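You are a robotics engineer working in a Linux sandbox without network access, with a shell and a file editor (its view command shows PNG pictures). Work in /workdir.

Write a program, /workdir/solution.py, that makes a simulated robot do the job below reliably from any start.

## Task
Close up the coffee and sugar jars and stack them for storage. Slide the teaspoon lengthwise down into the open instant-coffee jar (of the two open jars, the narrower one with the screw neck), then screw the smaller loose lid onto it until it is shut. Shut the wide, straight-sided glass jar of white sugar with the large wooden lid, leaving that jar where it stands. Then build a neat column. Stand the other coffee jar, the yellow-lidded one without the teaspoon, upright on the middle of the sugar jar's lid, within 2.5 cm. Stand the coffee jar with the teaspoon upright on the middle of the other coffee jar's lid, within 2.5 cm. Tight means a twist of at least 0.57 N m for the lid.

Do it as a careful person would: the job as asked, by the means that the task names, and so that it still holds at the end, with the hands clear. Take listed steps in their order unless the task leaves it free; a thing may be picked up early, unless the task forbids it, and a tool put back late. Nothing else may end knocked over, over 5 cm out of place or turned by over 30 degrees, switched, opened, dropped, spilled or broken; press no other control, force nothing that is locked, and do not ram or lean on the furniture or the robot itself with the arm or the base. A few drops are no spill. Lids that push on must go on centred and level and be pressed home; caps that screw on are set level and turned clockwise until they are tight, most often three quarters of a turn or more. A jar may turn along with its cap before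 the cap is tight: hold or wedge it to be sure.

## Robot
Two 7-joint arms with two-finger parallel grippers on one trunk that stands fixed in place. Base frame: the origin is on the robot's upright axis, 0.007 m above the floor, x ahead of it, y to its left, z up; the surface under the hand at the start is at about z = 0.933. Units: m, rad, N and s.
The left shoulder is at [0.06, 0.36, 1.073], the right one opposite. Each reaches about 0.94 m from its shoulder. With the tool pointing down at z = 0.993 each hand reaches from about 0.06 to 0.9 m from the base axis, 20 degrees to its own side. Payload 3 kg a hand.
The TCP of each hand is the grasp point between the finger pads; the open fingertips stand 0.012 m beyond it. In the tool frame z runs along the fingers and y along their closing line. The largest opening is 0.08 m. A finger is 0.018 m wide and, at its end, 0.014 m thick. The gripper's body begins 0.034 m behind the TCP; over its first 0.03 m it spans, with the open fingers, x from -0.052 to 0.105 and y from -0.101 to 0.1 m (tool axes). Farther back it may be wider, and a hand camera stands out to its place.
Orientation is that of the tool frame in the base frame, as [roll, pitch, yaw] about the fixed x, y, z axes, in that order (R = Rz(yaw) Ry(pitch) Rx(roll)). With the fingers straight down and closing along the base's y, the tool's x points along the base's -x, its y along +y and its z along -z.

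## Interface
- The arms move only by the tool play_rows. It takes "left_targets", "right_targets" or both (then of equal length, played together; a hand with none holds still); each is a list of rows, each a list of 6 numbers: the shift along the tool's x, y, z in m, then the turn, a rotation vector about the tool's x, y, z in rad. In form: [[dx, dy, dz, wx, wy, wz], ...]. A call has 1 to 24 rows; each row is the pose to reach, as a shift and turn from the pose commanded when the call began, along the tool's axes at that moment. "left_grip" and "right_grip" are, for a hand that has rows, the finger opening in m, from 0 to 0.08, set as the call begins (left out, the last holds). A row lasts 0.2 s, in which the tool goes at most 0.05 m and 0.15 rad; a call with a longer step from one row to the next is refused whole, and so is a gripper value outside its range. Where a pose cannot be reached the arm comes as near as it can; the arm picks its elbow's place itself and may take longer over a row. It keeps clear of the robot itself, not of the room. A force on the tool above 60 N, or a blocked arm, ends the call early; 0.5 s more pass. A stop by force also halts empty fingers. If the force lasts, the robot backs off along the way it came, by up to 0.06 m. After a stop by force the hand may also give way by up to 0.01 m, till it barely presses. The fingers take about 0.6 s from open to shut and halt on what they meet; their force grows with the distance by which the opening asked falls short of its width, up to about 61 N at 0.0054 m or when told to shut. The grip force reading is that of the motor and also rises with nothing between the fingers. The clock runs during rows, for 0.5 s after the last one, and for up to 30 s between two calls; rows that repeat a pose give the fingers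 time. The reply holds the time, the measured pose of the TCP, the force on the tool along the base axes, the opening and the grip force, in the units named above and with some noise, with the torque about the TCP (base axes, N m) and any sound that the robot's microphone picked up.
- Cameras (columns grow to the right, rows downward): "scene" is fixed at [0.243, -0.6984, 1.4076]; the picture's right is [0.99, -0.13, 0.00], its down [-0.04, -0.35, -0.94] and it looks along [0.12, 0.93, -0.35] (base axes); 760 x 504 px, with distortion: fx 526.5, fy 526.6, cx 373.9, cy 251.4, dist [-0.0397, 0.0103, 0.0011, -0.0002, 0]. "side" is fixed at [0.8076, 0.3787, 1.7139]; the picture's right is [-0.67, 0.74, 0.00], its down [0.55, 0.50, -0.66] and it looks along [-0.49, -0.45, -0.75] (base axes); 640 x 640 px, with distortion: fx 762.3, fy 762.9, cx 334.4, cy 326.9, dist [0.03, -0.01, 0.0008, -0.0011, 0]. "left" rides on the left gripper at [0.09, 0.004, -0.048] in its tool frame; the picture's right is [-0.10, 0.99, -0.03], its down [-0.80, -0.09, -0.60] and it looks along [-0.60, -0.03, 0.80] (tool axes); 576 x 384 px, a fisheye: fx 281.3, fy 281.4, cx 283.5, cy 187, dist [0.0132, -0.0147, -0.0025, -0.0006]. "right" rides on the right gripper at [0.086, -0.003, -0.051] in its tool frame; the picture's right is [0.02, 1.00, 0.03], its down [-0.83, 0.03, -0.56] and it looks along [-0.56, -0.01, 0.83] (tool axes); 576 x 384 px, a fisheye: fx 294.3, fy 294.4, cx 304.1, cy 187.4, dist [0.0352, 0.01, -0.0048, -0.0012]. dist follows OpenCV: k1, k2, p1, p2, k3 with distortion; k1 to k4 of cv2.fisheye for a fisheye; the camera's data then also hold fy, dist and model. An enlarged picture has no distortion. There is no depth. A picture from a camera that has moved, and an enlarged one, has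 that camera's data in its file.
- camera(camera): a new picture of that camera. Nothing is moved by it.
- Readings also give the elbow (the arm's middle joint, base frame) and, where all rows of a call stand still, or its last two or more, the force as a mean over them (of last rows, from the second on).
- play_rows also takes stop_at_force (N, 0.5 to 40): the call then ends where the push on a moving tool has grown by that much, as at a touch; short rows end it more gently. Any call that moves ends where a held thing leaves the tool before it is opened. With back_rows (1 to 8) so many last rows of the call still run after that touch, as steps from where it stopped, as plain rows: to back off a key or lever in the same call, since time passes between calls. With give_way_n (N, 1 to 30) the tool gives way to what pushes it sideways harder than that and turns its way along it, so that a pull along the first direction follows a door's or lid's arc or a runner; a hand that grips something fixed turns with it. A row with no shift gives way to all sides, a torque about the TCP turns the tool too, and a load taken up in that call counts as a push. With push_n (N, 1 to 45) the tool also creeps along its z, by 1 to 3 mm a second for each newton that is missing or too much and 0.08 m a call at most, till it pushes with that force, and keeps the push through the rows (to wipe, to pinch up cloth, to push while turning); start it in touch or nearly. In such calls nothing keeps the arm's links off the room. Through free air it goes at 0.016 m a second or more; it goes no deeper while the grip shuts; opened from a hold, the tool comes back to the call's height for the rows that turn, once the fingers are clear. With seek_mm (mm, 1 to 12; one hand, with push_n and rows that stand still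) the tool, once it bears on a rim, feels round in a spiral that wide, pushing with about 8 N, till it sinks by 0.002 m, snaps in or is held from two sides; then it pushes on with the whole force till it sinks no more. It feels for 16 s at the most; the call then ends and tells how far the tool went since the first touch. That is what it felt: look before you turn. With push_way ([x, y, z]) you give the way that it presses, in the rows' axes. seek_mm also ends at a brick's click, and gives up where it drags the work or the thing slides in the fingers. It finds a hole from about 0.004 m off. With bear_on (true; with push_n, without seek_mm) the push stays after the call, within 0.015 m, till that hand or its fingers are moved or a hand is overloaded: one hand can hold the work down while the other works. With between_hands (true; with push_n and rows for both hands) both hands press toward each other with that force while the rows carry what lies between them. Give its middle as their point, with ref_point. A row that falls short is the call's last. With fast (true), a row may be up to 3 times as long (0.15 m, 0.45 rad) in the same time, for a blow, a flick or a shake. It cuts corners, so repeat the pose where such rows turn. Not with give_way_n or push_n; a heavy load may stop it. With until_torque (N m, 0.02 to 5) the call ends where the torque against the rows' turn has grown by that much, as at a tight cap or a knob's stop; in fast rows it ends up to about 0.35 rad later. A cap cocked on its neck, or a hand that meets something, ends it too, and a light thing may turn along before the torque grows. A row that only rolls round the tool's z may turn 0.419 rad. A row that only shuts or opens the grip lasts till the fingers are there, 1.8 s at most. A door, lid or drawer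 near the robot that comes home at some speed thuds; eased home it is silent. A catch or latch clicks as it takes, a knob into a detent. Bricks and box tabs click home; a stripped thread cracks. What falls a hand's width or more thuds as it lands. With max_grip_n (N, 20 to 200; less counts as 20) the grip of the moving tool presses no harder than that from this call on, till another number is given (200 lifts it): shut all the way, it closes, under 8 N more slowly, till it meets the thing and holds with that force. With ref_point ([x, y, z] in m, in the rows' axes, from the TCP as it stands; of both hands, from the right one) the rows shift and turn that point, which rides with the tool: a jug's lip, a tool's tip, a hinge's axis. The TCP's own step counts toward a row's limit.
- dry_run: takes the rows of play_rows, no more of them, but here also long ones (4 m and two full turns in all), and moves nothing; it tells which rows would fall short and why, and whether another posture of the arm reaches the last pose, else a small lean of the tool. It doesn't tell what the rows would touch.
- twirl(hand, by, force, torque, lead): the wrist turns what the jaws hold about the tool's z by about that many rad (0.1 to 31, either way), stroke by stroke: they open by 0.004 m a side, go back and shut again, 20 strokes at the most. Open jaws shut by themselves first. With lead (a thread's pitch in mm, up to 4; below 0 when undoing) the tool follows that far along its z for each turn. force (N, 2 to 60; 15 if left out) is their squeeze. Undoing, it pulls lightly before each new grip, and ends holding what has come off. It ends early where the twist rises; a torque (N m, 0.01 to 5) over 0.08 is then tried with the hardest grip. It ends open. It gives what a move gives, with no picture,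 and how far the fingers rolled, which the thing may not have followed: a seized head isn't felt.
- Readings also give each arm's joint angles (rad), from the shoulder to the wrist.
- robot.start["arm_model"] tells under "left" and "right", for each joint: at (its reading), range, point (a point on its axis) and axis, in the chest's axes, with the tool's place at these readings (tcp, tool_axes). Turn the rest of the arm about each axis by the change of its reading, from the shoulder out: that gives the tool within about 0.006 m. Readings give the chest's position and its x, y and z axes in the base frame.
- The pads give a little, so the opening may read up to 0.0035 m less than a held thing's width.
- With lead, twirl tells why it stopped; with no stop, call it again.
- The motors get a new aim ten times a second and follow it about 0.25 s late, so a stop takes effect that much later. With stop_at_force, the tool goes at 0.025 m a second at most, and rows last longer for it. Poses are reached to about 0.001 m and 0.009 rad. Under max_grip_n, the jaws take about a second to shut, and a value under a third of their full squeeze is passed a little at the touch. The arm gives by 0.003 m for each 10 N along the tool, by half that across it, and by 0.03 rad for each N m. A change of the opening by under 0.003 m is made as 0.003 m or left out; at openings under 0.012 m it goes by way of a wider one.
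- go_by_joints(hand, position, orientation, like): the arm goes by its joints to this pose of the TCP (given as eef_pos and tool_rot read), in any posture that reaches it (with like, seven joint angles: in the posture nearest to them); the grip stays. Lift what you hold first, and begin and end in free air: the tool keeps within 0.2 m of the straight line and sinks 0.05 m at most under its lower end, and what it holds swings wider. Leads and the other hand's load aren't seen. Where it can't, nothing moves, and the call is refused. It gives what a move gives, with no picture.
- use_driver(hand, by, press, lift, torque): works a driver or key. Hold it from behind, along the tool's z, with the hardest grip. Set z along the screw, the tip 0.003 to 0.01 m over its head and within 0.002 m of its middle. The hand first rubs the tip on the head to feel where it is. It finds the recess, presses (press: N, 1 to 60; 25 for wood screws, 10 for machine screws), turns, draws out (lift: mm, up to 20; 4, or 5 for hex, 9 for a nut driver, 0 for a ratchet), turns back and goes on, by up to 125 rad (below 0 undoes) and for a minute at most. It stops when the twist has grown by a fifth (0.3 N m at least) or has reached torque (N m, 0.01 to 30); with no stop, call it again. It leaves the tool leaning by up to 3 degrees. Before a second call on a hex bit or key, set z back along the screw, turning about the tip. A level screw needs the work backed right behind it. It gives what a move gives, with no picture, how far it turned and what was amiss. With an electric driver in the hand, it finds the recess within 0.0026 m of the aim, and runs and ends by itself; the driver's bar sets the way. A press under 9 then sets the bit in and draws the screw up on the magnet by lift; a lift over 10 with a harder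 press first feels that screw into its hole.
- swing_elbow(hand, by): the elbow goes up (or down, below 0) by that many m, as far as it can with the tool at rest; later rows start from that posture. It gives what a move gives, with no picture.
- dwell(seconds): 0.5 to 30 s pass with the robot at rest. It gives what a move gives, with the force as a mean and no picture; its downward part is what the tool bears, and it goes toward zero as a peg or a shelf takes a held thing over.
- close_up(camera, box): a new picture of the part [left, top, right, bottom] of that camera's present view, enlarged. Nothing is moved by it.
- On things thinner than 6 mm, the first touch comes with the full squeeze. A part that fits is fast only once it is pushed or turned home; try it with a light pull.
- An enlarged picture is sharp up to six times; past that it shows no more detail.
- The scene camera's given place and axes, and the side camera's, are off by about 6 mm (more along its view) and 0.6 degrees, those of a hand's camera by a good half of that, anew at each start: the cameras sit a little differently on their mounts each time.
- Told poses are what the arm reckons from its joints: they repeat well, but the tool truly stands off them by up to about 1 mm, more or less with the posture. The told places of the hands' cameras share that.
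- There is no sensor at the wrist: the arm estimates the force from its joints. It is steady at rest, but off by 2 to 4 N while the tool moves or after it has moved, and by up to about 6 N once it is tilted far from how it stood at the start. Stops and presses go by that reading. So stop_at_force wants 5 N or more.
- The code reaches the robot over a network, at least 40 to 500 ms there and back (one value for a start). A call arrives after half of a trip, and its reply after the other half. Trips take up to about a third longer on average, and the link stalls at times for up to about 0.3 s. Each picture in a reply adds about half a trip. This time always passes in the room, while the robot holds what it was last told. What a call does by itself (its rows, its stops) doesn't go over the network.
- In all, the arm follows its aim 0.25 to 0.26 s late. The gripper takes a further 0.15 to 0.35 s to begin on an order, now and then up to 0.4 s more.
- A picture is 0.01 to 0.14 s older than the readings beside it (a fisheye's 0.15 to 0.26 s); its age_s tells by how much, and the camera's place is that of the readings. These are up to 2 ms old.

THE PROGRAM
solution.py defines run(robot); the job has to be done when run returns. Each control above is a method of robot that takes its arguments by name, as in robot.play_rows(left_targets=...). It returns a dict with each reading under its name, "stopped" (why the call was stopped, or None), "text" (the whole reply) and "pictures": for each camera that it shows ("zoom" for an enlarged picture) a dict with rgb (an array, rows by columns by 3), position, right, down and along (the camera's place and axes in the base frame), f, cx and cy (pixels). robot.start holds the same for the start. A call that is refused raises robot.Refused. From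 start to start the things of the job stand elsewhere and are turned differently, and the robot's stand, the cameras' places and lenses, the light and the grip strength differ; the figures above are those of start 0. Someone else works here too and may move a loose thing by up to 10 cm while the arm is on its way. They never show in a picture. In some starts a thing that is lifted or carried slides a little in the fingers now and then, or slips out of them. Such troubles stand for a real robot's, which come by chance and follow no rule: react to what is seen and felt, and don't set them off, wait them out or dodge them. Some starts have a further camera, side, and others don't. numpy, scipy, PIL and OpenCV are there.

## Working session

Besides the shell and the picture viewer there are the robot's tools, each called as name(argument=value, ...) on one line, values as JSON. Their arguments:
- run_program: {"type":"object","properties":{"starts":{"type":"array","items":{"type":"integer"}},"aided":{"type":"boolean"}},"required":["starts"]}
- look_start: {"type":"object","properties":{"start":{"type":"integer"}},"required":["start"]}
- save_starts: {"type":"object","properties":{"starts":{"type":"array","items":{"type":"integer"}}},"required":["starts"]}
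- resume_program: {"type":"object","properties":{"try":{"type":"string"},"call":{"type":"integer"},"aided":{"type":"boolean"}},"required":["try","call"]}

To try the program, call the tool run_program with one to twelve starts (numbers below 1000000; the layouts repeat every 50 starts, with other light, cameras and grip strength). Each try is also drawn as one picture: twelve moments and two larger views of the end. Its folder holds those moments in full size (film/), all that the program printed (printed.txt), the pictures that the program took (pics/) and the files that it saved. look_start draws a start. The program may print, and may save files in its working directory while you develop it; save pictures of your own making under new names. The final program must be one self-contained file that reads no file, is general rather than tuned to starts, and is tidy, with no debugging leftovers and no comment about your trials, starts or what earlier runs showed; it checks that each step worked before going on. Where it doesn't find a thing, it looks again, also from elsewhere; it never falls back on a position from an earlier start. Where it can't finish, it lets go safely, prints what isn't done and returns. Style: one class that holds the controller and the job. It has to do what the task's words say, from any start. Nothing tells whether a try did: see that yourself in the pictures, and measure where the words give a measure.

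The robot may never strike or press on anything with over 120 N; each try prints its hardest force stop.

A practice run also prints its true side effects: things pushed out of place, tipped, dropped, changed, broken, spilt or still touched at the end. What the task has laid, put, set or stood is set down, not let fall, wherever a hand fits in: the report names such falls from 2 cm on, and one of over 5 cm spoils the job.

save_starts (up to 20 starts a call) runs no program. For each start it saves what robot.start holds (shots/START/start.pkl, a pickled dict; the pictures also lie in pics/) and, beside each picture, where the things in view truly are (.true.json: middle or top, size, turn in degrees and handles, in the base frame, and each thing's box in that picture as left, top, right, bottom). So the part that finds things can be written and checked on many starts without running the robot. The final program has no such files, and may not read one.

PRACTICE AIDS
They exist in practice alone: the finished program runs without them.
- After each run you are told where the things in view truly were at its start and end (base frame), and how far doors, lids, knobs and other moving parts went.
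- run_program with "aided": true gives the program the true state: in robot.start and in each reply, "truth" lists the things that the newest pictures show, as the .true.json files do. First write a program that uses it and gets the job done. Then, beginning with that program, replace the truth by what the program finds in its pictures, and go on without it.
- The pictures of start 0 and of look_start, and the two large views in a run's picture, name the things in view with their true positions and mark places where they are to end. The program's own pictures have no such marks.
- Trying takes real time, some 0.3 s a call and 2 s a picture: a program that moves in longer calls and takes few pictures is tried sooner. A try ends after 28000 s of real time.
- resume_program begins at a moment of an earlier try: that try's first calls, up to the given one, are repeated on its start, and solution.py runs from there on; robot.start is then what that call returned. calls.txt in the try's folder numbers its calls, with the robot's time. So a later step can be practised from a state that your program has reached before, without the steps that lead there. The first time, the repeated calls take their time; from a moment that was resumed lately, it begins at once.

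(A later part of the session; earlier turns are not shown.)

```bash
cd /workdir && cat src/d_motion.py
```

```text
class Job:
    """The controller and the job."""

    def __init__(self, robot):
        self.robot = robot
        self.now = dict(robot.start)
        chest = np.array(self.now["chest position"])
        self.arms = {hand: arm_from(self.now["arm_model"][hand], chest) for hand in HANDS}
        self.fixed_cameras = np.array([picture["position"] for name, picture
                                       in self.now["pictures"].items() if name not in HANDS])
        self.aim = {hand: np.array([0, 0, 0, np.pi, 0]) for hand in HANDS}
        self.aim_axes = {}
        for hand in HANDS:
            self.take_measured_aim(hand)
        self.mount = {hand: np.zeros(6) for hand in HANDS}
        self.table = TABLE_GUESS
        self.things = {}
        self.spoon_yaw = 0.0
        self.held = {}
        self.rests = {}
        self.parked = set()

    # ------------------------------------------------------------ readings and moves

    def call(self, control, **arguments):
        reply = getattr(self.robot, control)(**arguments)
        self.now.update(reply)
        return reply

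    def reading(self, hand, name):
        return np.array(self.now[f"{hand}_{name}"], float)

    def tool_axes(self, hand):
        return Rotation.from_euler("xyz", self.reading(hand, "tool_rot")).as_matrix()

    def measured(self, hand):
        axes, heading = self.tool_axes(hand), self.aim[hand][3]
        heading += wrap(np.arctan2(axes[0, 1], -axes[1, 1]) - heading)
        return np.r_[self.reading(hand, "eef_pos"), heading, np.arctan2(axes[2, 0], -axes[2, 2])]

    def take_measured_aim(self, hand):
        self.aim[hand], self.aim_axes[hand] = self.measured(hand), self.tool_axes(hand)

    def take_aim(self, hand, pose):
        self.aim[hand], self.aim_axes[hand] = np.array(pose, float), axes_of(pose)

    def move(self, goals, speed=0.15, gap=None, **options):
        """Move one hand or both on straight lines. Returns why the move was stopped, if it was."""
        lines = {hand: (self.aim[hand], np.asarray(goal) - self.aim[hand]) for hand, goal in goals.items()}
        length = max(max(np.linalg.norm(change[:3]), 0.28 * np.linalg.norm(change[3:]))
                     for _, change in lines.values())
        count = int(length / (0.2 * speed)) + 1
        steps = np.r_[0.3, 0.7, np.ones(count - 2), 0.7, 0.3] if count > 2 else np.ones(count)
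        self.parked -= set(goals)
        for shares in np.array_split(np.cumsum(steps) / steps.sum(), -(-len(steps) // 21)):
            arguments = dict(options)
            for hand, (origin, change) in lines.items():
                poses, axes = origin + shares[:, None] * change, self.aim_axes[hand]
                arguments[f"{hand}_targets"] = np.hstack([
                    (poses[:, :3] - self.aim[hand][:3]) @ axes,
                    Rotation.from_matrix(axes.T @ axes_of(poses)).as_rotvec()]).tolist()
                if gap is not None:
                    arguments[f"{hand}_grip"] = float(gap)
            reply = self.call("play_rows", **arguments)
            stopped = reply["stopped"] or ("out of reach" if "out of reach" in reply["text"] else None)
            for hand, (origin, change) in lines.items():
                if not stopped:
                    self.take_aim(hand, origin + shares[-1] * change)
                elif "row's line" in stopped:
                    way = change * [1, 1, 1, 0.01, 0.01]
                    share = (self.measured(hand) - origin) @ way / max(change @ way, 1e-12)
                    self.take_aim(hand, origin + share * change)
                else:
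                    self.take_measured_aim(hand)
            if stopped:
                return stopped
        return None

    def go(self, goals, speed=0.15, gap=None):
        """A move that is expected to arrive."""
        stopped = self.move(goals, speed, gap)
        if stopped:
            raise Trouble(f"a move ended early ({stopped})")

    def feel(self, hand):
        """The force and the torque on a hand at rest, as six numbers."""
        self.call("dwell", seconds=0.6)
        return np.r_[self.reading(hand, "contact_force"), self.reading(hand, "torque")]

    def grip(self, hand, gap, force=200):
        """Set the finger opening and return the one that results."""
        self.call("play_rows", max_grip_n=force,
                  **{f"{hand}_targets": [[0.0] * 6], f"{hand}_grip": float(min(gap, OPEN))})
        return float(self.reading(hand, "finger_gap"))

    def fly(self, hand, pose, posture):
        """Go to a pose in the given posture, by hops short enough to stay on the checked way."""
        self.parked.discard(hand)
        for longest in (1.5, 0.7, 0.3):
            start = self.reading(hand, "joint angles")
            _, (lift,) = self.flights(hand, posture[None], self.reading(OTHER[hand], "joint angles"))
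            hops = int(np.abs((posture - start) * [1.5, 1.5, 1, 1, 1, 1, 0.5]).max() / longest) + 1
            way = on_the_way(start, posture, lift, np.linspace(0, 1, max(hops, 4 * (lift > 0)) + 1)[1:, None])
            points, axes = (np.array(part) for part in forward(self.arms[hand], way)[:2])
            points[-1], axes[-1] = pose[:3], axes_of(pose)
            try:
                for q, point, tool in zip(way, points, axes):
                    stopped = self.call("go_by_joints", hand=hand, position=point.tolist(), like=q.tolist(),
                                        orientation=roll_pitch_yaw(tool))["stopped"]
                    self.take_measured_aim(hand)
                    if stopped:
                        raise Trouble(f"the {hand} arm was stopped ({stopped})")
            except self.robot.Refused:
                continue
            self.take_aim(hand, pose)
            return
        raise Trouble(f"the {hand} arm found no way to its pose")

    # ------------------------------------------------------------ planning

    def posts(self, skip=()):
        """The known things as upright cylinders (x, y, radius, top)."""
        return [(*self.things[name][:2], radius, self.things[name][2] + height)
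                for name, (radius, height) in SIZES.items()
                if name in self.things and name not in (*skip, *self.held.values())]

    def posture_cost(self, hand, q, gap, skip, beside, load=0.0, comfortable=0.04):
        """The cost of postures. The hand itself may come near the things in skip.

        beside is the other arm's posture, or None; load is how far a held thing stands out.
        """
        arm = self.arms[hand]
        centres, radii = arm_balls(arm, q, gap)
        body = [(*arm["points"][0][:2], 0.09, arm["points"][0][2] + 0.09), MAST]
        clearances = [
            post_clearance(centres[:, :FINGERS] - [0, 0, load], radii[:FINGERS], self.posts(skip)),
            post_clearance(centres[:, FINGERS:WRIST], radii[FINGERS:WRIST], self.posts(skip)),
            post_clearance(centres[:, WRIST:], radii[WRIST:], self.posts()),
            post_clearance(centres[:, :LINKS], radii[:LINKS], body),
            (centres[:, WRIST:, 2] - radii[WRIST:]).min(1) - self.table,
            ball_clearance(centres, radii, self.fixed_cameras[None], 0.07)]
        if beside is not None:
            others, _ = arm_balls(self.arms[OTHER[hand]], beside[None], gap)
            clearances.append(ball_clearance(centres, radii, others[:, FINGERS:], radii[FINGERS:]))
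        return strain(arm, q) + crowding(np.min(clearances, axis=0), comfortable)

    def flights(self, hand, postures, beside):
        """The cost of going to each posture, and how far the shoulder had best lift on the way."""
        now, load = self.reading(hand, "joint angles"), LOADS.get(self.held.get(hand), 0.0)
        best, lifts = np.full(len(postures), np.inf), np.zeros(len(postures))
        for lift in (0.0, 0.25, 0.5):
            dear = np.flatnonzero(best > 6 * lift)
            cost = 2 * lift + 0.5 * np.max([
                self.posture_cost(hand, on_the_way(now, postures[dear], lift, share), OPEN, (), beside, load, 0.07)
                for share in np.linspace(0.1, 1, 10)], axis=0)
            lifts[dear[cost < best[dear]]] = lift
            best[dear] = np.minimum(best[dear], cost)
        return best, lifts

    def rate(self, hand, paths, gap, skip, beside, from_here):
        """The cost of each path of key poses, and the postures at those poses."""
        arm, count = self.arms[hand], len(paths)
        now = self.reading(hand, "joint angles")
        if from_here:
            q, cost = np.tile(now, (count, 1)), np.zeros(count)
        else:
            paths, swivels = np.tile(paths, (3, 1, 1)), np.repeat([0, -0.7, 0.7], count)
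            q, miss = first_posture(arm, paths[:, 0], swivels)
            cost = HOPELESS * (miss > 0.002)
        postures = [q]
        for start, end in zip(paths.transpose(1, 0, 2), paths.transpose(1, 0, 2)[1:]):
            steps = int(np.abs((end - start) / [0.03, 0.03, 0.04, 0.25, 0.2]).max()) + 1
            q = q.copy()
            for share in np.linspace(0, 1, steps + 1)[1:]:
                live = cost < HOPELESS
                q[live], miss = inverse(arm, q[live], (start + share * (end - start))[live], 2)
                cost[live] = np.maximum(cost[live], self.posture_cost(hand, q[live], gap, skip, beside)
                                        + HOPELESS * (miss > 0.002))
            postures.append(q)
        if not from_here:
            live = cost < HOPELESS
            cost[live] += self.flights(hand, postures[0][live], beside)[0]
            cost += 0.25 * np.linalg.norm((postures[0] - now) * [1, 1, 1, 1, 1, 1, 0.4], axis=1)
        cost = cost.reshape(-1, count)
        return cost.min(0), np.stack(postures, 1)[cost.argmin(0) * count + np.arange(count)]

    def aloft(self, hand, pose):
        """A pose over the given one that is clear of the jars and within easy reach."""
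        lowest = self.table + CLEAR + LOADS.get(self.held.get(hand), 0.0)
        high = at_height(pose, max(pose[2], lowest + 0.07))
        fingers = axes_of(pose)[:, 2]
        for _ in range(25):
            wrist = high[:3] - WRIST_BEHIND * fingers - self.arms[hand]["points"][0]
            along = wrist @ fingers
            stretch = np.hypot(along, np.linalg.norm(wrist - along * fingers) - WRIST_ASIDE)
            if stretch < EASY_REACH or high[2] < pose[2] + 0.01:
                break
            high[:3] -= 0.01 * (np.array([0, 0, 1]) if high[2] > lowest else wrist * [1, 1, 0] / np.hypot(*wrist[:2]))
        return high

    def weigh(self, options, gap=OPEN, skip=(), from_here=()):
        """The costs of options, each a pair of {hand: key poses} and a price of its own.

        Also returns the postures to begin them in. The hands in from_here stand at their first
        pose already; the others come from aloft and go back there.
        """
        costs = np.array([price for _, price in options], float)
        postures = [{} for _ in options]
        alone = len(options[0][0]) == 1
        for hand, other in OTHER.items():
            users = [i for i, (paths, _) in enumerate(options) if hand in paths and costs[i] < HOPELESS / 2]
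            if users:
                paths = [options[i][0][hand] for i in users]
                if not from_here:
                    paths = [[self.aloft(hand, path[0]), *path, self.aloft(hand, path[-1])] for path in paths]
                beside = self.reading(other, "joint angles") if other in self.held else self.rests.get(other)
                cost, q = self.rate(hand, np.array(paths, float), gap, skip, beside if alone else None,
                                    hand in from_here)
                costs[users] += cost
                for i, posture in zip(users, q):
                    postures[i][hand] = posture
        for i in np.flatnonzero((costs < HOPELESS / 2) & (not alone)):
            (left, radii), (right, _) = (arm_balls(self.arms[hand], postures[i][hand], gap) for hand in HANDS)
            costs[i] += crowding(ball_clearance(left[:, FINGERS:], radii[FINGERS:],
                                                right[:, FINGERS:], radii[FINGERS:]).min(), 0.03)
        return costs, postures

    def plan(self, options, purpose, gap=OPEN, skip=(), from_here=()):
        """The paths of the cheapest option, and the postures to begin them in."""
        costs, postures = self.weigh(options, gap, skip, from_here)
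        best = int(costs.argmin())
        self.note(purpose, costs)
        if costs[best] >= HOPELESS / 2:
            raise Blocked(f"no clear way to {purpose}")
        return ({hand: np.array(path, float) for hand, path in options[best][0].items()},
                {hand: q[0] for hand, q in postures[best].items()})

    def begin(self, options, purpose, gap=None, skip=()):
        """Plan a move, clear an idle arm away and go to the first poses. Returns the paths."""
        self.rise()
        paths, postures = self.plan(options, purpose, gap or OPEN, skip)
        self.park(OTHER[next(iter(paths))])
        for hand, path in paths.items():
            self.fly(hand, self.aloft(hand, path[0]), postures[hand])
            if gap and hand not in self.held:
                self.grip(hand, gap)
        if any(self.aim[hand][2] > path[0][2] for hand, path in paths.items()):
            self.go(stage(paths, 0), 0.09)
        return paths

    def rise(self):
        """Bring hands that are down among the things aloft, and away from the column."""
        goals = {hand: self.aloft(hand, self.aim[hand]) for hand in HANDS}
        goals = {hand: goal for hand, goal in goals.items() if goal[2] > self.aim[hand][2] + 0.03}
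        if goals:
            self.go(goals)
        for hand, (x, y, _, top) in itertools.product(HANDS, self.posts()):
            here = self.aim[hand]
            if top > self.table + CLEAR and np.linalg.norm(here[:2] - [x, y]) < 0.17:
                ends = [np.r_[[x, y] + 0.22 * compass(way), here[2:]] for way in HEADINGS]
                options = [({hand: [here, end]}, 10 * np.linalg.norm(end[:2] - [0.25, SIDE[hand] * 0.5]))
                           for end in ends]
                self.go(stage(self.plan(options, "leave the column", from_here=(hand,))[0], 1), 0.12)

    def park(self, hand):
        """Take an empty hand out to its own side, well away from where the column grows."""
        if hand in self.parked or hand in self.held:
            return
        options = []
        for rank, (x, y) in enumerate(((0.36, 0.50), (0.30, 0.62), (0.42, 0.66), (0.22, 0.72))):
            pose = np.array([x, SIDE[hand] * y, self.table + 0.45, np.pi + SIDE[hand] * 0.5, 0])
            near = sum(max(0, 0.36 - np.linalg.norm(pose[:2] - place[:2])) for place in self.things.values())
            options.append(({hand: [pose]}, 0.3 * rank + 30 * near))
        paths, postures = self.plan(options, "park an arm")
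        self.fly(hand, paths[hand][0], postures[hand])
        self.rests[hand] = postures[hand]
        self.parked.add(hand)
```

```bash
cd /workdir && cat src/f_job.py
```

```text
    # ------------------------------------------------------------ taking and setting down

    def reach_for(self, name, grasps, gap=OPEN, make_room=True):
        """Bring one hand or both close over a thing and see that it is still there.

        grasps gives the options, whose paths begin with a hovering and a gripping pose.
        """
        for turn in range(6):
            self.locate(name)
            if make_room and turn < 3 and self.make_room(name, grasps, gap):
                continue
            paths = self.begin(grasps(), f"take the {NAMES[name]}", gap, (name,))
            if self.still_there(next(iter(paths)), name):
                return paths
        raise Trouble(f"the {NAMES[name]} does not stay where it was seen")

    def make_room(self, name, grasps, gap):
        """If a thing is hard to get at, move a coffee jar or the wooden lid. Tells whether it did."""
        self.rise()
        cost = min(self.weigh(grasps(), gap, (name,))[0].min(), HOPELESS / 2)
        if cost < 8:
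            return False
        jars = sorted((other for other in ("jar", "full") if other != name and self.on_table(other)),
                      key=lambda other: np.linalg.norm(self.things[other] - self.things[name]))
        moves = []
        for other in ["wood"] * (name == "wood") + jars:
            was = self.things[other]
            for rank, spot in enumerate(self.free_spots(other)):
                self.things[other] = spot
                moves.append((self.weigh(grasps(), gap, (name,))[0].min() + 0.4 * rank, other, spot))
            self.things[other] = was
        for after, other, spot in sorted(moves, key=lambda move: move[0]):
            if after < cost - 3:
                with contextlib.suppress(Blocked):
                    self.drag_lid(spot) if other == "wood" else self.carry(other, spot, make_room=False)
                    return True
        return False

    def on_table(self, name):
        return self.things[name][2] < self.table + 0.05

    def free_spots(self, name):
        """A few bare places on the table for a thing: the roomiest and handiest first."""
        grid = np.array(list(itertools.product(np.arange(0.26, 0.66, 0.02), np.arange(-0.3, 0.36, 0.02))))
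        here = self.things[name][:2]
        others = np.array([place[:2] for other, place in self.things.items() if other != name])
        way = here + np.linspace(0.3 if name == "wood" else 1, 1, 8)[:, None, None] * (grid - here)
        apart = np.linalg.norm(way[:, :, None] - others, axis=3)
        price = (60 * (np.maximum(0, 0.24 - apart[-1]) ** 2).sum(1) + np.linalg.norm(grid - [0.45, 0.05], axis=1)
                 + 0.5 * np.linalg.norm(grid - here, axis=1))
        spots = []
        for i in np.argsort(price):
            if (len(spots) < 4 and apart[:, i].min() > 0.11
                    and all(np.linalg.norm(grid[i] - spot[:2]) > 0.06 for spot in [here, *spots])
                    and self.bare(grid[i])):
                spots.append(np.r_[grid[i], self.table])
        return spots

    def touch_down(self, hand, height, margin=0.012):
        """Lower the hand until it meets something at about that height; returns how far above."""
        if self.aim[hand][2] > height + margin:
            self.go({hand: at_height(self.aim[hand], height + margin)}, 0.06)
        stopped = self.move({hand: at_height(self.aim[hand], height - 0.012)}, 0.015, stop_at_force=6)
        if not stopped or "row's line" not in stopped:
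            raise Trouble(stopped or f"nothing was felt under the {hand} hand")
        return self.measured(hand)[2] - height

    def seize(self, hand, name, least, most, force=200):
        """Shut the fingers on a thing that has to be between least and most wide."""
        before = self.reading(hand, "finger_gap")
        if not least < self.grip(hand, 0, force) < most:
            self.grip(hand, before)
            raise Trouble(f"the fingers missed the {NAMES[name]}")
        self.held[hand] = name

    def release(self, hand, gap=OPEN):
        """Loosen the fingers, and then open them."""
        if gap > self.grip(hand, self.reading(hand, "finger_gap") + 0.005):
            self.grip(hand, gap)
        self.held.pop(hand, None)

    def jar_grasps(self, name, foot):
        """Ways to take a jar by its top and stand it with its foot at the given point."""
        options, top = [], self.top_of(name) - [0, 0, 0.012]
        goal = top + foot - self.things[name]
        high = max(goal[2] + 0.03, top[2] + 0.21 * self.on_table(name))
        for hand, heading, swing, tilt in itertools.product(HANDS, HEADINGS, (0, -0.7, 0.7),
                                                            np.radians([0, 25, 45, 65, 80])):
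            grasp, stand = (pose_at(point, turn, tilt, (0, 0, 0.002 + 0.003 * tilt))
                            for point, turn in ((top, heading), (goal, heading + swing)))
            options.append(({hand: [raised(grasp, 0.07), grasp, at_height(grasp, high), at_height(stand, high),
                                    stand, raised(backed(stand, 0.06), 0.03)]}, tilt + 0.2 * abs(swing)))
        return options

    def carry(self, name, foot, make_room=True):
        (hand, path), = self.reach_for(name, lambda: self.jar_grasps(name, foot), OPEN, make_room).items()
        _, grasp, lifted, over, stand, away = path
        self.go({hand: grasp}, 0.05)
        self.seize(hand, name, 0.054, 0.072)
        self.go({hand: raised(grasp, 0.02)}, 0.05)
        self.go({hand: lifted})
        self.go({hand: over}, 0.12)
        self.touch_down(hand, stand[2], 0.025)
        self.release(hand)
        self.place(name, foot)
        self.go({hand: away}, 0.06)

    def put_back(self, hand):
        """Set what hangs under the hand down where it came from."""
        name, here, options = self.held[hand], self.aim[hand], []
        top = self.things[name] + [0, 0, SIZES[name][1] - 0.008 if name in SIZES else 0.014]
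        high = max(here[2], top[2] + 0.195)
        for swing in np.arange(-3, 3.1, 0.25):
            stand = pose_at(top, here[3] + swing, here[4])
            options.append(({hand: [here, at_height(here, high), at_height(stand, top[2] + 0.195), stand,
                                    raised(stand, 0.06)]}, 0.1 * abs(swing)))
        _, up, over, stand, away = self.plan(options, f"put the {NAMES[name]} down", from_here=(hand,))[0][hand]
        self.go({hand: up}, 0.1)
        self.go({hand: over})
        self.touch_down(hand, stand[2], 0.025)
        self.release(hand)
        self.go({hand: away}, 0.06)

    # ------------------------------------------------------------ the teaspoon

    def spoon_insertions(self, hand):
        x, y, rim = self.top_of("jar")
        return [({hand: [[x, y, rim + height, heading, 0] for height in (SPOON_LENGTH + 0.015, -0.01, 0.05)]}, 0)
                for heading in HEADINGS]

    def spoon_grasps(self):
        """Grips across the stem that leave the end of the handle free for the other hand."""
        options = []
        for hand in HANDS:
            later = self.weigh(self.spoon_insertions(OTHER[hand]), 0.02, ("jar",))[0].min()
            for along, (turn, tilt, price) in itertools.product((-0.02, -0.012, -0.004), SPOON_GRIPS):
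                point = [*(self.things["spoon"][:2] + along * compass(self.spoon_yaw)), self.table]
                grasp = pose_at(point, self.spoon_yaw + turn, tilt, (-np.sign(tilt) * TIP_HALF_WIDTH, 0, TIP_AHEAD))
                options.append(({hand: [raised(grasp, 0.06), grasp, raised(grasp, 0.06)]},
                                later + price + 60 * (along + 0.02)))
        return options

    def pick_spoon(self):
        """Take the spoon off the table. Returns the hand, and the handle's end and way in its frame."""
        (hand, (hover, grasp, _)), = self.reach_for("spoon", self.spoon_grasps, 0.035).items()
        self.felt_table(self.touch_down(hand, grasp[2]))
        self.go({hand: raised(self.aim[hand], 0.001)}, 0.02)
        self.seize(hand, "spoon", 0.003, 0.016, 40)
        way = np.r_[compass(self.spoon_yaw), 0]
        end = np.r_[self.things["spoon"][:2], self.table + 0.005] - SPOON_LENGTH / 2 * way
        end, way = (end - self.measured(hand)[:3]) @ self.tool_axes(hand), way @ self.tool_axes(hand)
        self.go({hand: hover}, 0.06)
        return hand, end, way

    def hand_over(self, giver, end, way):
        """Let the other hand take the end of the handle, in line with its fingers."""
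        taker, options = OTHER[giver], []
        for (x, y), heading, slant in itertools.product(MEETING_PLACES, HEADINGS, np.radians([25, 50])):
            point, facing = [x, y, self.table + 0.38], np.sign(way[0])
            offer = pose_at(point, heading + np.pi * (facing < 0), facing * slant - np.arctan2(way[0], way[2]),
                            end + 0.004 * way)
            for take in (pose_at(point, heading, slant), pose_at(point, heading + np.pi, -slant)):
                options.append(({giver: [offer, offer, backed(offer, 0.1)],
                                 taker: [backed(take, 0.14), take, take]}, 0))
        paths = self.begin(options, "hand the teaspoon over", 0.035)
        self.go({taker: paths[taker][1]}, 0.08)
        self.seize(taker, "spoon", 0.004, 0.016, 40)
        self.release(giver, 0.035)
        self.go({giver: paths[giver][2]})
        return taker

    def stow_spoon(self):
        hand = self.hand_over(*self.pick_spoon())
        self.locate("jar")
        _, inside, out = self.begin(self.spoon_insertions(hand), "put the teaspoon in", 0.02, ("jar",))[hand]
        if self.move({hand: inside}, 0.025, stop_at_force=6):
            raise Trouble("the teaspoon met something on its way into the jar")
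        self.release(hand, 0)
        self.go({hand: out}, 0.04)
        del self.things["spoon"]

    # ------------------------------------------------------------ the screw cap

    def screwings(self, hand):
        x, y, rim = self.top_of("jar")
        return [({hand: [[x, y, rim + height, heading - turn, 0]
                         for height, turn in ((0.06, 0), (0.006 - CAP_HOLD, 0), (0, STROKE), (0.19, STROKE))]}, 0)
                for heading in FINE_HEADINGS]

    def cap_grasps(self):
        options = []
        for hand in HANDS:
            later = self.weigh(self.screwings(hand), OPEN, ("jar",))[0].min()
            for heading in FINE_HEADINGS:
                grasp = pose_at(self.top_of("cap") - [0, 0, CAP_HOLD], heading, 0)
                options.append(({hand: [raised(grasp, 0.07), grasp, raised(grasp, 0.07)]}, later))
        return options

    def seat_cap(self, hand, seat):
        """Lower the cap over the neck. Where it lands on the rim, the torque tells which way it is off."""
        for _ in range(14):
            if self.touch_down(hand, seat[2], 0.03) < 0.008:
                return
            on_rim = self.aim[hand]
            light = self.feel(hand)
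            self.go({hand: raised(on_rim, -0.005)}, 0.02)
            twist = (self.feel(hand) - light)[3:]
            self.go({hand: raised(on_rim, 0.002)}, 0.02)
            self.go({hand: on_rim + [*(0.0008 * compass(np.arctan2(twist[0], -twist[1]))), 0.002, 0, 0]})
        raise Trouble("the cap did not drop over the neck")

    def screw_cap(self):
        """Put the cap on and screw it down until the jar turns along with it."""
        (hand, (hover, grasp, _)), = self.reach_for("cap", self.cap_grasps).items()
        self.go({hand: grasp}, 0.05)
        self.seize(hand, "cap", 0.058, 0.072)
        self.go({hand: hover}, 0.06)
        self.locate("jar")
        self.seat_cap(hand, self.begin(self.screwings(hand), "screw the cap on", skip=("jar",))[hand][1])
        sunk = 0.0
        for stroke in range(2):
            if stroke:
                self.release(hand)
                self.go({hand: self.aim[hand] + [0, 0, -0.002, STROKE, 0]}, 0.2)
                self.seize(hand, "cap", 0.058, 0.072)
            self.go({hand: raised(self.aim[hand], -0.0035)}, 0.02)
            sunk += self.measured(hand)[2]
            self.go({hand: self.aim[hand] - [0, 0, PITCH * STROKE / (2 * np.pi), STROKE, 0]})
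            sunk -= self.measured(hand)[2]
            self.go({hand: at_height(self.aim[hand], self.measured(hand)[2])}, 0.02)
        print("sunk", sunk)
        if sunk < 0.0015:
            raise Trouble("the thread did not take")
        self.held[hand] = "jar"
        del self.things["cap"]

    def tighten_cap(self):
        """Lift the jar by its cap, take its waist with the other hand and twist the cap tight."""
        if not self.held:
            (hand, path), = self.reach_for("jar", lambda: self.screwings("left") + self.screwings("right")).items()
            self.go({hand: raised(path[1], -0.005)}, 0.05)
            self.go({hand: self.aim[hand] - [0, 0, 0, STROKE, 0]}, 0.2)
            self.seize(hand, "jar", 0.058, 0.072)
        (hand,), options = self.held, []
        self.go({hand: raised(self.aim[hand], 0.02)}, 0.05)
        self.go({hand: raised(self.aim[hand], 0.175)})
        helper, here = OTHER[hand], self.aim[hand]
        for (x, y), back, side in itertools.product(MEETING_PLACES, np.arange(0.3, 4, 0.3), (0, np.pi)):
            top = np.array([x, y, self.table + 0.40, here[3] + back, 0])
            waist = pose_at(top[:3] - [0, 0, WAIST_BELOW], top[3] + side, -np.pi / 2, (0, 0, 0.007))
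            options.append(({hand: [here, top, top - [0, 0, 0, 1.2, 0]],
                             helper: [backed(waist, 0.14), waist, waist]}, 0))
        paths, postures = self.plan(options, "hold the jar with both hands", from_here=(hand,))
        self.go({hand: paths[hand][1]})
        away, waist, _ = paths[helper]
        self.fly(helper, away, postures[helper])
        self.go({helper: waist}, 0.06, OPEN)
        self.seize(helper, "jar", 0.066, 0.079)
        self.twist(hand)
        self.release(helper)
        self.go({helper: away}, 0.08)
        self.park(helper)
        self.put_back(hand)

    def twist(self, hand):
        """Turn the cap against the other hand until both feel that it is tight."""
        def torque():
            return (self.feel(hand)[5] - self.reading(OTHER[hand], "torque")[2]) / 2

        def turn(angle, **options):
            return self.move({hand: self.aim[hand] - [0, 0, PITCH * angle / (2 * np.pi), angle, 0]}, 0.03, **options)

        start = self.aim[hand]
        for _ in range(6):
            slack = torque()
            if turn(1.0, until_torque=0.35):
                for _ in range(12):
                    turn(0.01)
                    print("torque", torque() - slack)
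                    if torque() - slack > TIGHT:
                        return
            self.grip(hand, OPEN)
            self.go({hand: start})
            self.grip(hand, 0)
        raise Trouble("the cap did not become tight")

    # ------------------------------------------------------------ the wooden lid

    def drag_lid(self, spot):
        """Slide the wooden lid over the table under two fingertips."""
        def strokes():
            level = self.top_of("wood")[2] + TIP_AHEAD
            keys = [(self.things["wood"], 0.06), (self.things["wood"], 0), (spot, 0), (spot, 0.06)]
            return [({hand: [[*place[:2], level + up, heading, 0] for place, up in keys]}, 0)
                    for hand, heading in itertools.product(HANDS, FINE_HEADINGS)]

        (hand, (_, on, there, away)), = self.reach_for("wood", strokes, LID_GAP, make_room=False).items()
        level = on[2] + self.touch_down(hand, on[2]) - 0.003
        self.go({hand: at_height(on, level)}, 0.02)
        self.go({hand: at_height(there, level)}, 0.05)
        self.go({hand: away}, 0.06)
        self.place("wood", spot)

    def lid_grasps(self):
        """Ways to carry the lid, which is too wide for one hand, between the fingertips of both."""
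        edge, over = self.top_of("wood") - [0, 0, 0.007], self.top_of("sugar") + [0, 0, 0.05]
        reach = np.sqrt(SIZES["wood"][0] ** 2 - (LID_GAP / 2) ** 2)
        keys = [(edge + [0, 0, 0.07], 0, 0.012), (edge, 0, 0.012), (edge, 0, -LID_SQUEEZE),
                (np.r_[edge[:2], over[2]], 0, -LID_SQUEEZE), (over, 1, -LID_SQUEEZE), (over, 1, 0.03)]
        options = []
        for bearing, tilts, swing in itertools.product(np.radians(np.arange(-190, 11, 10)), LID_TILTS, (0, -0.6, 0.6)):
            paths = {hand: [] for hand in HANDS}
            for (point, arrived, out), (hand, tilt) in itertools.product(keys, zip(HANDS, tilts)):
                inward = bearing + np.pi * (hand == "right") + swing * arrived
                paths[hand].append(pose_at(point - (reach + out) * np.r_[compass(inward), 0], inward + np.pi * (tilt < 0),
                                           tilt, (np.sign(tilt) * TIP_HALF_WIDTH, 0, TIP_AHEAD)))
            options.append((paths, abs(swing) + (tilts[0] != tilts[1])))
        return options

    def lay_lid(self):
        self.locate("sugar")
        paths = self.reach_for("wood", self.lid_grasps, LID_GAP)

        def hold(key, up, speed):
            self.go({hand: raised(pose, up) for hand, pose in stage(paths, key).items()}, speed)
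            return np.linalg.norm((self.reading("left", "contact_force") - self.reading("right", "contact_force"))[:2]) / 2

        hold(1, 0, 0.05)
        for key, up, speed in ((2, 0, 0.02), (2, 0.02, 0.04), (3, 0, 0.1), (4, 0, 0.1), (4, -0.02, 0.05)):
            if hold(key, up, speed) < 7:
                raise Trouble("the wooden lid is not between the hands")
        hold(4, -0.038, 0.015)
        hold(5, -0.038, 0.03)
        self.place("wood", self.top_of("sugar") - [0, 0, 0.009])
        hold(5, 0, 0.1)

    def press_lid(self):
        """Feel whether the lid lies level, and if so press it home. Otherwise returns its high side."""
        top = self.top_of("wood") + [0, 0, TIP_AHEAD]
        ways = compass(np.radians([60, 180, 300]))
        points = np.vstack([top + 0.033 * np.c_[ways, np.zeros(3)], top])
        options = [({hand: [pose_at(point + [0, 0, 0.02], heading, 0) for point in points]}, 0)
                   for hand, heading in itertools.product(HANDS, HEADINGS)]
        (hand, path), = self.begin(options, "press the lid home", 0.004, ("sugar", "wood")).items()
        heights = []
        for hover in path:
            self.go({hand: at_height(self.aim[hand], hover[2])})
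            self.go({hand: hover})
            heights.append(self.touch_down(hand, top[2], 0.02))
        print("heights", np.array(heights))
        level = np.ptp(heights) < 0.002 and max(heights) < 0.006
        if level:
            self.go({hand: raised(self.aim[hand], -0.018)}, 0.012)
        self.go({hand: raised(path[-1], 0.02)}, 0.05)
        return None if level else np.arctan2(*(heights[:3] @ ways)[::-1])

    def nudge_lid(self, side):
        """Push the lid from that side until it is flush with the jar's wall."""
        gap, rim = 0.06, self.top_of("sugar")
        flush = np.sqrt(SIZES["wood"][0] ** 2 - (gap / 2) ** 2) + TIP_HALF_WIDTH - 0.0015
        keys = ((0.025, 0.06), (0.025, 0.01), (0, 0.01), (0.015, 0.01), (0.015, 0.06))
        options = [({hand: [pose_at(rim + [*((flush + out) * compass(side + off)), up], side + off + turn, 0)
                            for out, up in keys]}, 10 * abs(off))
                   for hand, off, turn in itertools.product(HANDS, (0, -0.3, 0.3), (0, np.pi))]
        (hand, path), = self.begin(options, "centre the wooden lid", gap, ("sugar", "wood")).items()
        for pose, speed in zip(path[1:], (0.05, 0.01, 0.03, 0.1)):
            self.go({hand: pose}, speed)

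    def shut_sugar(self):
        if self.on_table("wood"):
            self.lay_lid()
        for _ in range(5):
            high_side = self.press_lid()
            if high_side is None:
                return
            self.nudge_lid(high_side)
        raise Trouble("the wooden lid does not lie level")

    # ------------------------------------------------------------ the column

    def stack(self, name, base):
        self.locate(base)
        self.carry(name, self.top_of(base))

    # ------------------------------------------------------------ the whole job

    def recover(self):
        """After a mishap: draw the empty hands clear and set down what is still held."""
        for hand in HANDS:
            if self.reading(hand, "finger_gap") < (0.0012 if self.held.get(hand) == "spoon" else 0.05):
                self.held.pop(hand, None)
        if len(self.held) == 2:
            self.release(list(self.held)[1])
        for hand in set(HANDS) - set(self.held) - self.parked:
            pose = self.aim[hand]
            self.move({hand: backed(pose, 0.1) if self.held else raised(pose, 0.06)}, 0.06)
        for hand in list(self.held):
            self.park(OTHER[hand])
            self.put_back(hand)

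    def run(self):
        steps = [("finding the things", self.survey),
                 ("putting the teaspoon into the coffee jar", self.stow_spoon),
                 ("screwing the cap on", self.screw_cap),
                 ("tightening the cap", self.tighten_cap),
                 ("shutting the sugar jar", self.shut_sugar),
                 ("standing the full coffee jar on the sugar jar", lambda: self.stack("full", "wood")),
                 ("standing the jar with the teaspoon on top", lambda: self.stack("jar", "full"))]
        failures = 0
        while steps and failures < 5:
            try:
                steps[0][1]()
                steps, failures = steps[1:], 0
            except (Trouble, self.robot.Refused) as trouble:
                say(f"Trouble {self.n} while {steps[0][0]}: {trouble}")
                failures += 1
                with contextlib.suppress(Trouble, self.robot.Refused):
                    self.recover()
        with contextlib.suppress(Trouble, self.robot.Refused):
            self.rise()
            for hand in HANDS:
                self.park(hand)
        say("Not done: " + "; ".join(what for what, _ in steps) if steps else "The job is done.")
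```

```bash
cd /workdir && cat dev/mk.sh dev/log.py dev/aided.py dev/r3.py dev/env.py dev/base.py dev/data.py dev/p6.py
```

```text
#!/bin/bash
# usage: mk.sh extra.py...   (resume helper: includes ARM)
cd /workdir
( cat src/[a-f]_*.py dev/log.py dev/aided.py; python3 -c "
import pickle;print('ARM=',pickle.load(open('shots/0/start.pkl','rb'))['arm_model'])"; cat "$@" ) > solution.py

# ======== dev only
import pickle, time
np.set_printoptions(suppress=True, precision=4, linewidth=200)
_print=print; _log=open('log.txt','w')
def print(*a): _print(*a,file=_log,flush=True)
def say(*a): _print(*a); print(*a)
class Logged(Job):
    VERBOSE=True
    def __init__(s, robot):
        s.n=0; s.tr={}; s.inhand={}; s.t0=time.process_time(); s.data=[]
        super().__init__(robot)
        s.track(robot.start)
    def note(s,purpose,costs):
        print(f'  plan {purpose}: best {costs.min():.2f} ok {(costs<50).sum()}/{len(costs)} cpu {time.process_time()-s.t0:.0f}')
    def track(s,rep):
        th=[t for t in rep.get('truth') or [] if 'centre' in t and 'size' in t]
        tops=[t['top'][:2] for t in rep.get('truth') or [] if t['name']=='coffee jar' and 'top' in t]
        new={}
        val=lambda t: np.r_[t['centre'],t['yaw'],t['tilt'],t['foot_top_z']]
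        for t in th:
            c=np.array(t['centre'])
            if t['name']=='teaspoon': new['spoon']=val(t)
            elif t['name'].startswith('glass'): new['sugar']=val(t)
            elif t['name']=='lid' and max(t['size'])>0.09: new['wood']=val(t)
        js=[t for t in th if t['name']=='coffee jar']
        for t in js:
            c=np.array(t['centre'])
            if 'jar' in s.tr and 'full' in s.tr:
                if len(js)==2:
                    o=np.array([u for u in js if u is not t][0]['centre']); d=lambda a,k: np.linalg.norm(a-s.tr[k][:3])**0.5
                    k='jar' if d(c,'jar')+d(o,'full')<d(c,'full')+d(o,'jar') else 'full'
                else: k='jar' if np.linalg.norm(c-s.tr['jar'][:3])<np.linalg.norm(c-s.tr['full'][:3]) else 'full'
            else: k='jar' if any(np.hypot(*(c[:2]-p))<0.01 for p in tops) else 'full'
            new[k]=val(t)
        f=new.get('full',s.tr.get('full'))
        for t in th:
            if t['name']=='lid' and max(t['size'])<0.09 and f is not None and np.linalg.norm(np.array(t['centre'])-f[:3]-[0,0,0.072])>0.035: new['cap']=val(t)
        out=[]
        for k,v in new.items():
            o=s.tr.get(k)
            if o is None or np.abs(v[:3]-o[:3]).max()>0.0005 or np.abs(v[3:5]-o[3:5]).max()>0.5:
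                rel=''
                for h in HANDS:
                    d=(v[:3]-s.reading(h,'eef_pos'))@s.tool_axes(h)
                    if np.linalg.norm(d)<0.11: rel+=f' in {h[0]} {(d*1000).round(0)}'
                out.append(f'      ~ {k} {v[:3]} yaw {v[3]:.0f} tilt {v[4]:.0f} z {v[5:]}{rel}')
            s.tr[k]=v
            for h in HANDS:
                d=(v[:3]-s.reading(h,'eef_pos'))@s.tool_axes(h); key=(k,h)
                if s.held.get(h)==k or (k=='wood' and np.linalg.norm(d)<0.07 and np.linalg.norm(s.reading(h,'contact_force')[:2])>7):
                    if key in s.inhand and np.linalg.norm(d-s.inhand[key])>0.0022: say(f'  slide {s.n} {k} {h[0]} {((d-s.inhand[key])*1000).round(0)} tilt {v[4]:.0f} h {v[5]-s.table:.2f}')
                    s.inhand[key]=d
                else: s.inhand.pop(key,None)
            if o is not None and np.linalg.norm(v[:2]-o[:2])>0.004 and k in s.things and k not in s.held.values() and not (k=='wood' and any(a=='wood' for a,b in s.inhand)):
                say(f'  moved {s.n} {k} {((v-o)[:3]*1000).round(0)} yaw {v[3]-o[3]:.0f} tilt {v[4]:.0f} hands {[round(float(np.linalg.norm(o[:3]-s.reading(h,"eef_pos"))),2) for h in HANDS]}')
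        if out: print('\n'.join(out))
    def call(s,control,**a):
        s.n+=1
        try: rep=super().call(control,**a)
        except s.robot.Refused as e:
            print(s.n,control,'REFUSED',e,a if control!='play_rows' else ''); raise
        hs=[h for h in HANDS if h+'_targets' in a or a.get('hand')==h]
        if len(s.held)==2: hs=HANDS
        r=s.reading
        txt=' | '.join(f"{h[0]} {r(h,'eef_pos')} h{np.degrees(s.measured(h)[3]):.0f} t{np.degrees(s.measured(h)[4]):.0f} F{r(h,'contact_force')} Tz {r(h,'torque')[2]} g {r(h,'finger_gap')}" for h in hs)
        for l in rep['text'].split('\n'):
            if 'heard' in l: say('  ',s.n,l)
        extra=[l for l in rep['text'].split('\n') if 'heard' in l or 'reach' in l or (control=='twirl' and not l.startswith(('left_','right_','chest','head')))]
        print(s.n,f"{rep.get('t',0):.0f}s",control[:6],txt,('STOP '+rep['stopped'][:150]) if rep['stopped'] else '',extra or '')
        s.track(rep)
        return rep
class Aided(Logged):
    def top_of(s,name): return s.things[name]+[0,0,SIZES[name][1]]
    def place(s,name,p): s.things[name]=np.array(p,float)
    def felt_table(s,d): print('  felt table',d)
    def truth_of(s,k):
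        v=s.tr[k]; return np.r_[v[:2],v[5]]
    def survey(j):
        for h in HANDS:
            s=SIDE[h]
            for x,y,z,hd,t in ((0.33,0.28,0.52,0,20),):
                p=pose_at([x,s*y,j.table+z],np.pi+s*np.radians(hd),np.radians(t),(0.09,0,-0.05))
                j.begin([({h:[p]},0)],'look'); j.call('camera',camera=h)
        j.table=j.tr['sugar'][5]
        for k in j.tr: j.things[k]=j.truth_of(k)
    def locate(s,name):
        s.rise()
        s.things[name]=s.truth_of(name)
        if name=='spoon': s.spoon_yaw=np.radians(s.tr[name][3])
    def still_there(s,hand,name):
        ok=True
        for k in s.things:
            if k not in s.held.values() and np.linalg.norm(s.truth_of(k)-s.things[k])>0.004:
                say('  MOVED',s.n,k,s.truth_of(k)-s.things[k]); s.things[k]=s.truth_of(k); ok=False
        return ok
    def bare(s,p): return p[0]>0.3
def run(robot):
    Aided(robot).run()
class Off(Aided):
    def lay_lid(s):
        s.off=True; Aided.lay_lid(s); s.off=False; s.things['sugar']=s.truth_of('sugar'); s.place("wood", s.top_of("sugar") - [0, 0, 0.009])
    def locate(s,name):
        Aided.locate(s,name)
        if name=='sugar' or (name=='jar' and 'cap' in s.held.values()):
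            rng=np.random.default_rng(int(s.things[name][0]*1e3)); o=np.r_[rng.uniform(0.001,0.0039)*compass(rng.uniform(0,7)),0]
            s.things[name]=s.things[name]+o; say('  offset',name,(o*1000).round(1))
    def nudge_lid(s,a): say('  nudge',np.degrees(a).round(),((s.tr['wood']-s.tr['sugar'])[:2]*1000).round(),s.tr['wood'][4]); Aided.nudge_lid(s,a)
    def seat_cap(s,*a): n=s.n; Aided.seat_cap(s,*a); say('  pecks',(s.n-n)//6)
def run(robot): Off(robot).run()
import sys,glob,pickle
sys.path.insert(0,'/workdir/dev')
for f in sorted(glob.glob('/workdir/src/*.py')): pass
exec(compile(''.join(open(f).read() for f in sorted(glob.glob('/workdir/src/*.py'))),'/tmp/all_src.py','exec'))
open('/tmp/all_src.py','w').write(''.join(open(f).read() for f in sorted(glob.glob('/workdir/src/*.py'))))
np.set_printoptions(suppress=True,precision=4,linewidth=160)
import numpy as np, cv2, pickle, json
from scipy.spatial.transform import Rotation as Rot

def project(pic, P):
    P=np.asarray(P,float)
    d=P-np.asarray(pic['position'])
    x,y,z=d@np.asarray(pic['right']),d@np.asarray(pic['down']),d@np.asarray(pic['along'])
    k=pic.get('dist'); fy=pic.get('fy',pic['f'])
    if pic.get('model')=='fisheye':
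        r=np.hypot(x,y)+1e-12; t=np.arctan2(r,z); t2=t*t
        s=t*(1+t2*(k[0]+t2*(k[1]+t2*(k[2]+t2*k[3]))))/r
        u,v=x*s,y*s
    else:
        u,v=x/z,y/z
        if k is not None and len(k)==5:
            r2=u*u+v*v; s=1+r2*(k[0]+r2*(k[1]+r2*k[4]))
            u,v=u*s+2*k[2]*u*v+k[3]*(r2+2*u*u), v*s+k[2]*(r2+2*v*v)+2*k[3]*u*v
    return np.stack([pic['f']*u+pic['cx'],fy*v+pic['cy']],-1)

def frame(z,y):
    z=np.asarray(z,float); z=z/np.linalg.norm(z); y=np.asarray(y,float); y=y-z*(y@z); y/=np.linalg.norm(y)
    return np.stack([np.cross(y,z),y,z],1)

class B:
    def __init__(s,robot):
        s.r=robot; s.st=dict(robot.start); s.n=0
    def upd(s,rep):
        s.st.update(rep); return rep
    def pose(s,h):
        return np.array(s.st[h+'_eef_pos']),Rot.from_euler('xyz',s.st[h+'_tool_rot']).as_matrix()
    def rows(s,h,p,R,n):
        p0,R0=s.pose(h)
        d=R0.T@(np.asarray(p)-p0); w=Rot.from_matrix(R0.T@R).as_rotvec()
        return [list(map(float,np.r_[d,w]*(i+1)/n)) for i in range(n)]
    def move(s,h,p,R=None,step=0.04,grip=None,**kw):
        while True:
            p0,R0=s.pose(h)
            if R is None: R=R0
            n=int(max(np.linalg.norm(np.asarray(p)-p0)/step,Rot.from_matrix(R0.T@R).magnitude()/0.14))+1
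            a={h+'_targets':s.rows(h,p,R,n)[:24]}
            if grip is not None: a[h+'_grip']=grip
            rep=s.upd(s.r.play_rows(**a,**kw))
            if n<=24 or rep['stopped']: return rep
    def snap(s,cam,name=None):
        rep=s.r.camera(camera=cam); p=rep['pictures'][cam]
        if name: s.save(name,p,rep)
        return p
    def save(s,name,p,rep):
        pickle.dump({'pic':p,'truth':rep.get('truth'),'st':{k:v for k,v in s.st.items() if k not in('pictures','text')}},open(name+'.pkl','wb'))
    def zoom(s,cam,pic,P,rad,name):
        c=project(pic,P); r=rad*pic['f']/np.linalg.norm(np.asarray(P)-pic['position'])
        H,W=pic['rgb'].shape[:2]
        box=[int(max(0,c[0]-r)),int(max(0,c[1]-r)),int(min(W,c[0]+r)),int(min(H,c[1]+r))]
        rep=s.r.close_up(camera=cam,box=box); p=rep['pictures']['zoom']

        s.save(name,p,rep); return p
import glob,pickle,re,numpy as np,sys
sys.path.insert(0,'/workdir/dev')
from layouts import parse
def runs():
    for f in sorted(glob.glob('/workdir/runs/00[89]_start*/data.pkl'),key=lambda f:int(re.findall(r'start(\d+)',f)[0])):
        D=pickle.load(open(f,'rb'))
        yield int(re.findall(r'start(\d+)',f)[0]),D,D[-1]['L']
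import pickle
def project(pic, P):
    d=np.asarray(P,float)-np.asarray(pic['position'])
    x,y,z=d@np.asarray(pic['right']),d@np.asarray(pic['down']),d@np.asarray(pic['along'])
    r=np.hypot(x,y)+1e-12; t=np.arctan2(r,z)
    return np.stack([pic['f']*x*t/r+pic['cx'],pic['f']*y*t/r+pic['cy']],-1)
def parse(th):
    L={'clutter':[]}
    tops=[t['top'][:2] for t in th if t['name']=='coffee jar' and 'top' in t]
    for t in th:
        if 'centre' not in t or 'size' not in t: continue
        c=np.array(t['centre'])
        if t['name']=='teaspoon': L['spoon']=np.r_[c[:2],np.radians(t['yaw'])]
        elif t['name']=='coffee jar':
            L['jar' if any(np.hypot(*(c[:2]-p))<0.01 for p in tops) else 'full']=c[:2]
        elif t['name'].startswith('glass'): L['sugar']=c[:2]; L['T']=t['foot_top_z'][0]
        elif t['name']=='lid':
            if t['size'][0]>0.08: L['wood']=c[:2]
            elif c[2]<1.0: L['cap']=c[:2]
        else: L['clutter'].append(t)
    return L
def run(robot):
    j=Job(robot); rad=np.radians
    data=[]; L=parse(robot.start['truth']); CAM=(0.09,0,-0.05)
    def shot(h,tag,P=None,r=0):
        j.call('dwell',seconds=0.5)
        if P is None:
            rep=j.call('camera',camera=h); p=rep['pictures'][h]
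        else:
            p0=robot.start['pictures'][h]; R0=Rotation.from_euler('xyz',robot.start[h+'_tool_rot']).as_matrix()
            Pl=R0@j.tool_axes(h).T@(P-j.reading(h,'eef_pos'))+robot.start[h+'_eef_pos']
            c=project(p0,Pl); rr=r*p0['f']/np.linalg.norm(Pl-p0['position'])
            rep=j.call('close_up',camera=h,box=[int(max(0,c[0]-rr)),int(max(0,c[1]-rr)),int(min(576,c[0]+rr)),int(min(384,c[1]+rr))]); p=rep['pictures']['zoom']
        L.update({k:v for k,v in parse(rep['truth']).items() if k not in('jar','full')})
        data.append(dict(hand=h,tag=tag,pic=p,truth=rep['truth'],L=dict(L),tcp=j.reading(h,'eef_pos'),R=j.tool_axes(h),q=j.reading(h,'joint angles')))
    for h in HANDS:
        s=SIDE[h]
        for x,y,z,hd,t in ((0.33,0.28,0.52,0,20),(0.55,0.12,0.50,-100,20)):
            p=pose_at([x,s*y,j.table+z],np.pi+s*rad(hd),rad(t),CAM)
            j.begin([({h:[p,p]},0)],'look'); shot(h,'survey')
    T=j.table=L['T']
    for k in SIZES:
        if k in L: j.things[k]=np.r_[L[k],T]
    def look(h,P,dist,slant,hds,tilts):
        opts=[]
        for hh in ([h] if h else HANDS):
            for hd,c in hds:
                for t in tilts:
                    eye=np.r_[P[:2]+dist*np.sin(slant)*compass(hd),P[2]+dist*np.cos(slant)]
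                    p=pose_at(eye,hd,t,CAM)
                    opts.append(({hh:[at_height(p,max(p[2],T+0.28)),p]},c+(0.5 if hh in j.parked else 0)))
        hh,path=j.begin(opts,'look')
        if path[0][2]>path[1][2]: j.go({hh:path[1]})
        return hh,path
    for h in ('right','left'):
        s=SIDE[h]
        P=np.r_[L['wood'] if h=='right' else L.get('cap',L['full']+[0,0.15]),T+0.02]
        for hd,dist,slant,t in ((60,0.36,0,15),(-60,0.38,20,20),(-170,0.36,10,10)):
            try:
                look(h,P,dist,rad(slant),[(np.pi+s*rad(hd+d),abs(d)/15) for d in range(-60,61,15)],[rad(t)]); shot(h,'calib')
            except Trouble as e: print(e)
    allh=[(np.pi+rad(d),0) for d in range(-180,180,30)]
    for k,z,views in (('cap',0.02,((0.2,25,0),)),('jar',0.16,((0.2,0,15),(0.19,28,0))),('spoon',0.005,((0.25,0,15),)),('full',0.16,((0.2,55,-25),)),('sugar',0.16,((0.22,0,15),(0.2,25,10))),('wood',0.02,((0.22,20,10),))):
        if k not in L: print('no',k); continue
        for dist,slant,t in views:
            P=np.r_[L[k][:2],T+z]
            try:
                h,path=look(None,P,dist,rad(slant),allh,[rad(t)]); shot(h,k,P,0.1 if k=='spoon' else 0.075)
                if path[0][2]>path[1][2]: j.go({h:path[0]})
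            except Trouble as e: print(k,e)
    pickle.dump(data,open('data.pkl','wb'))
    print(len(data),'pictures')
```

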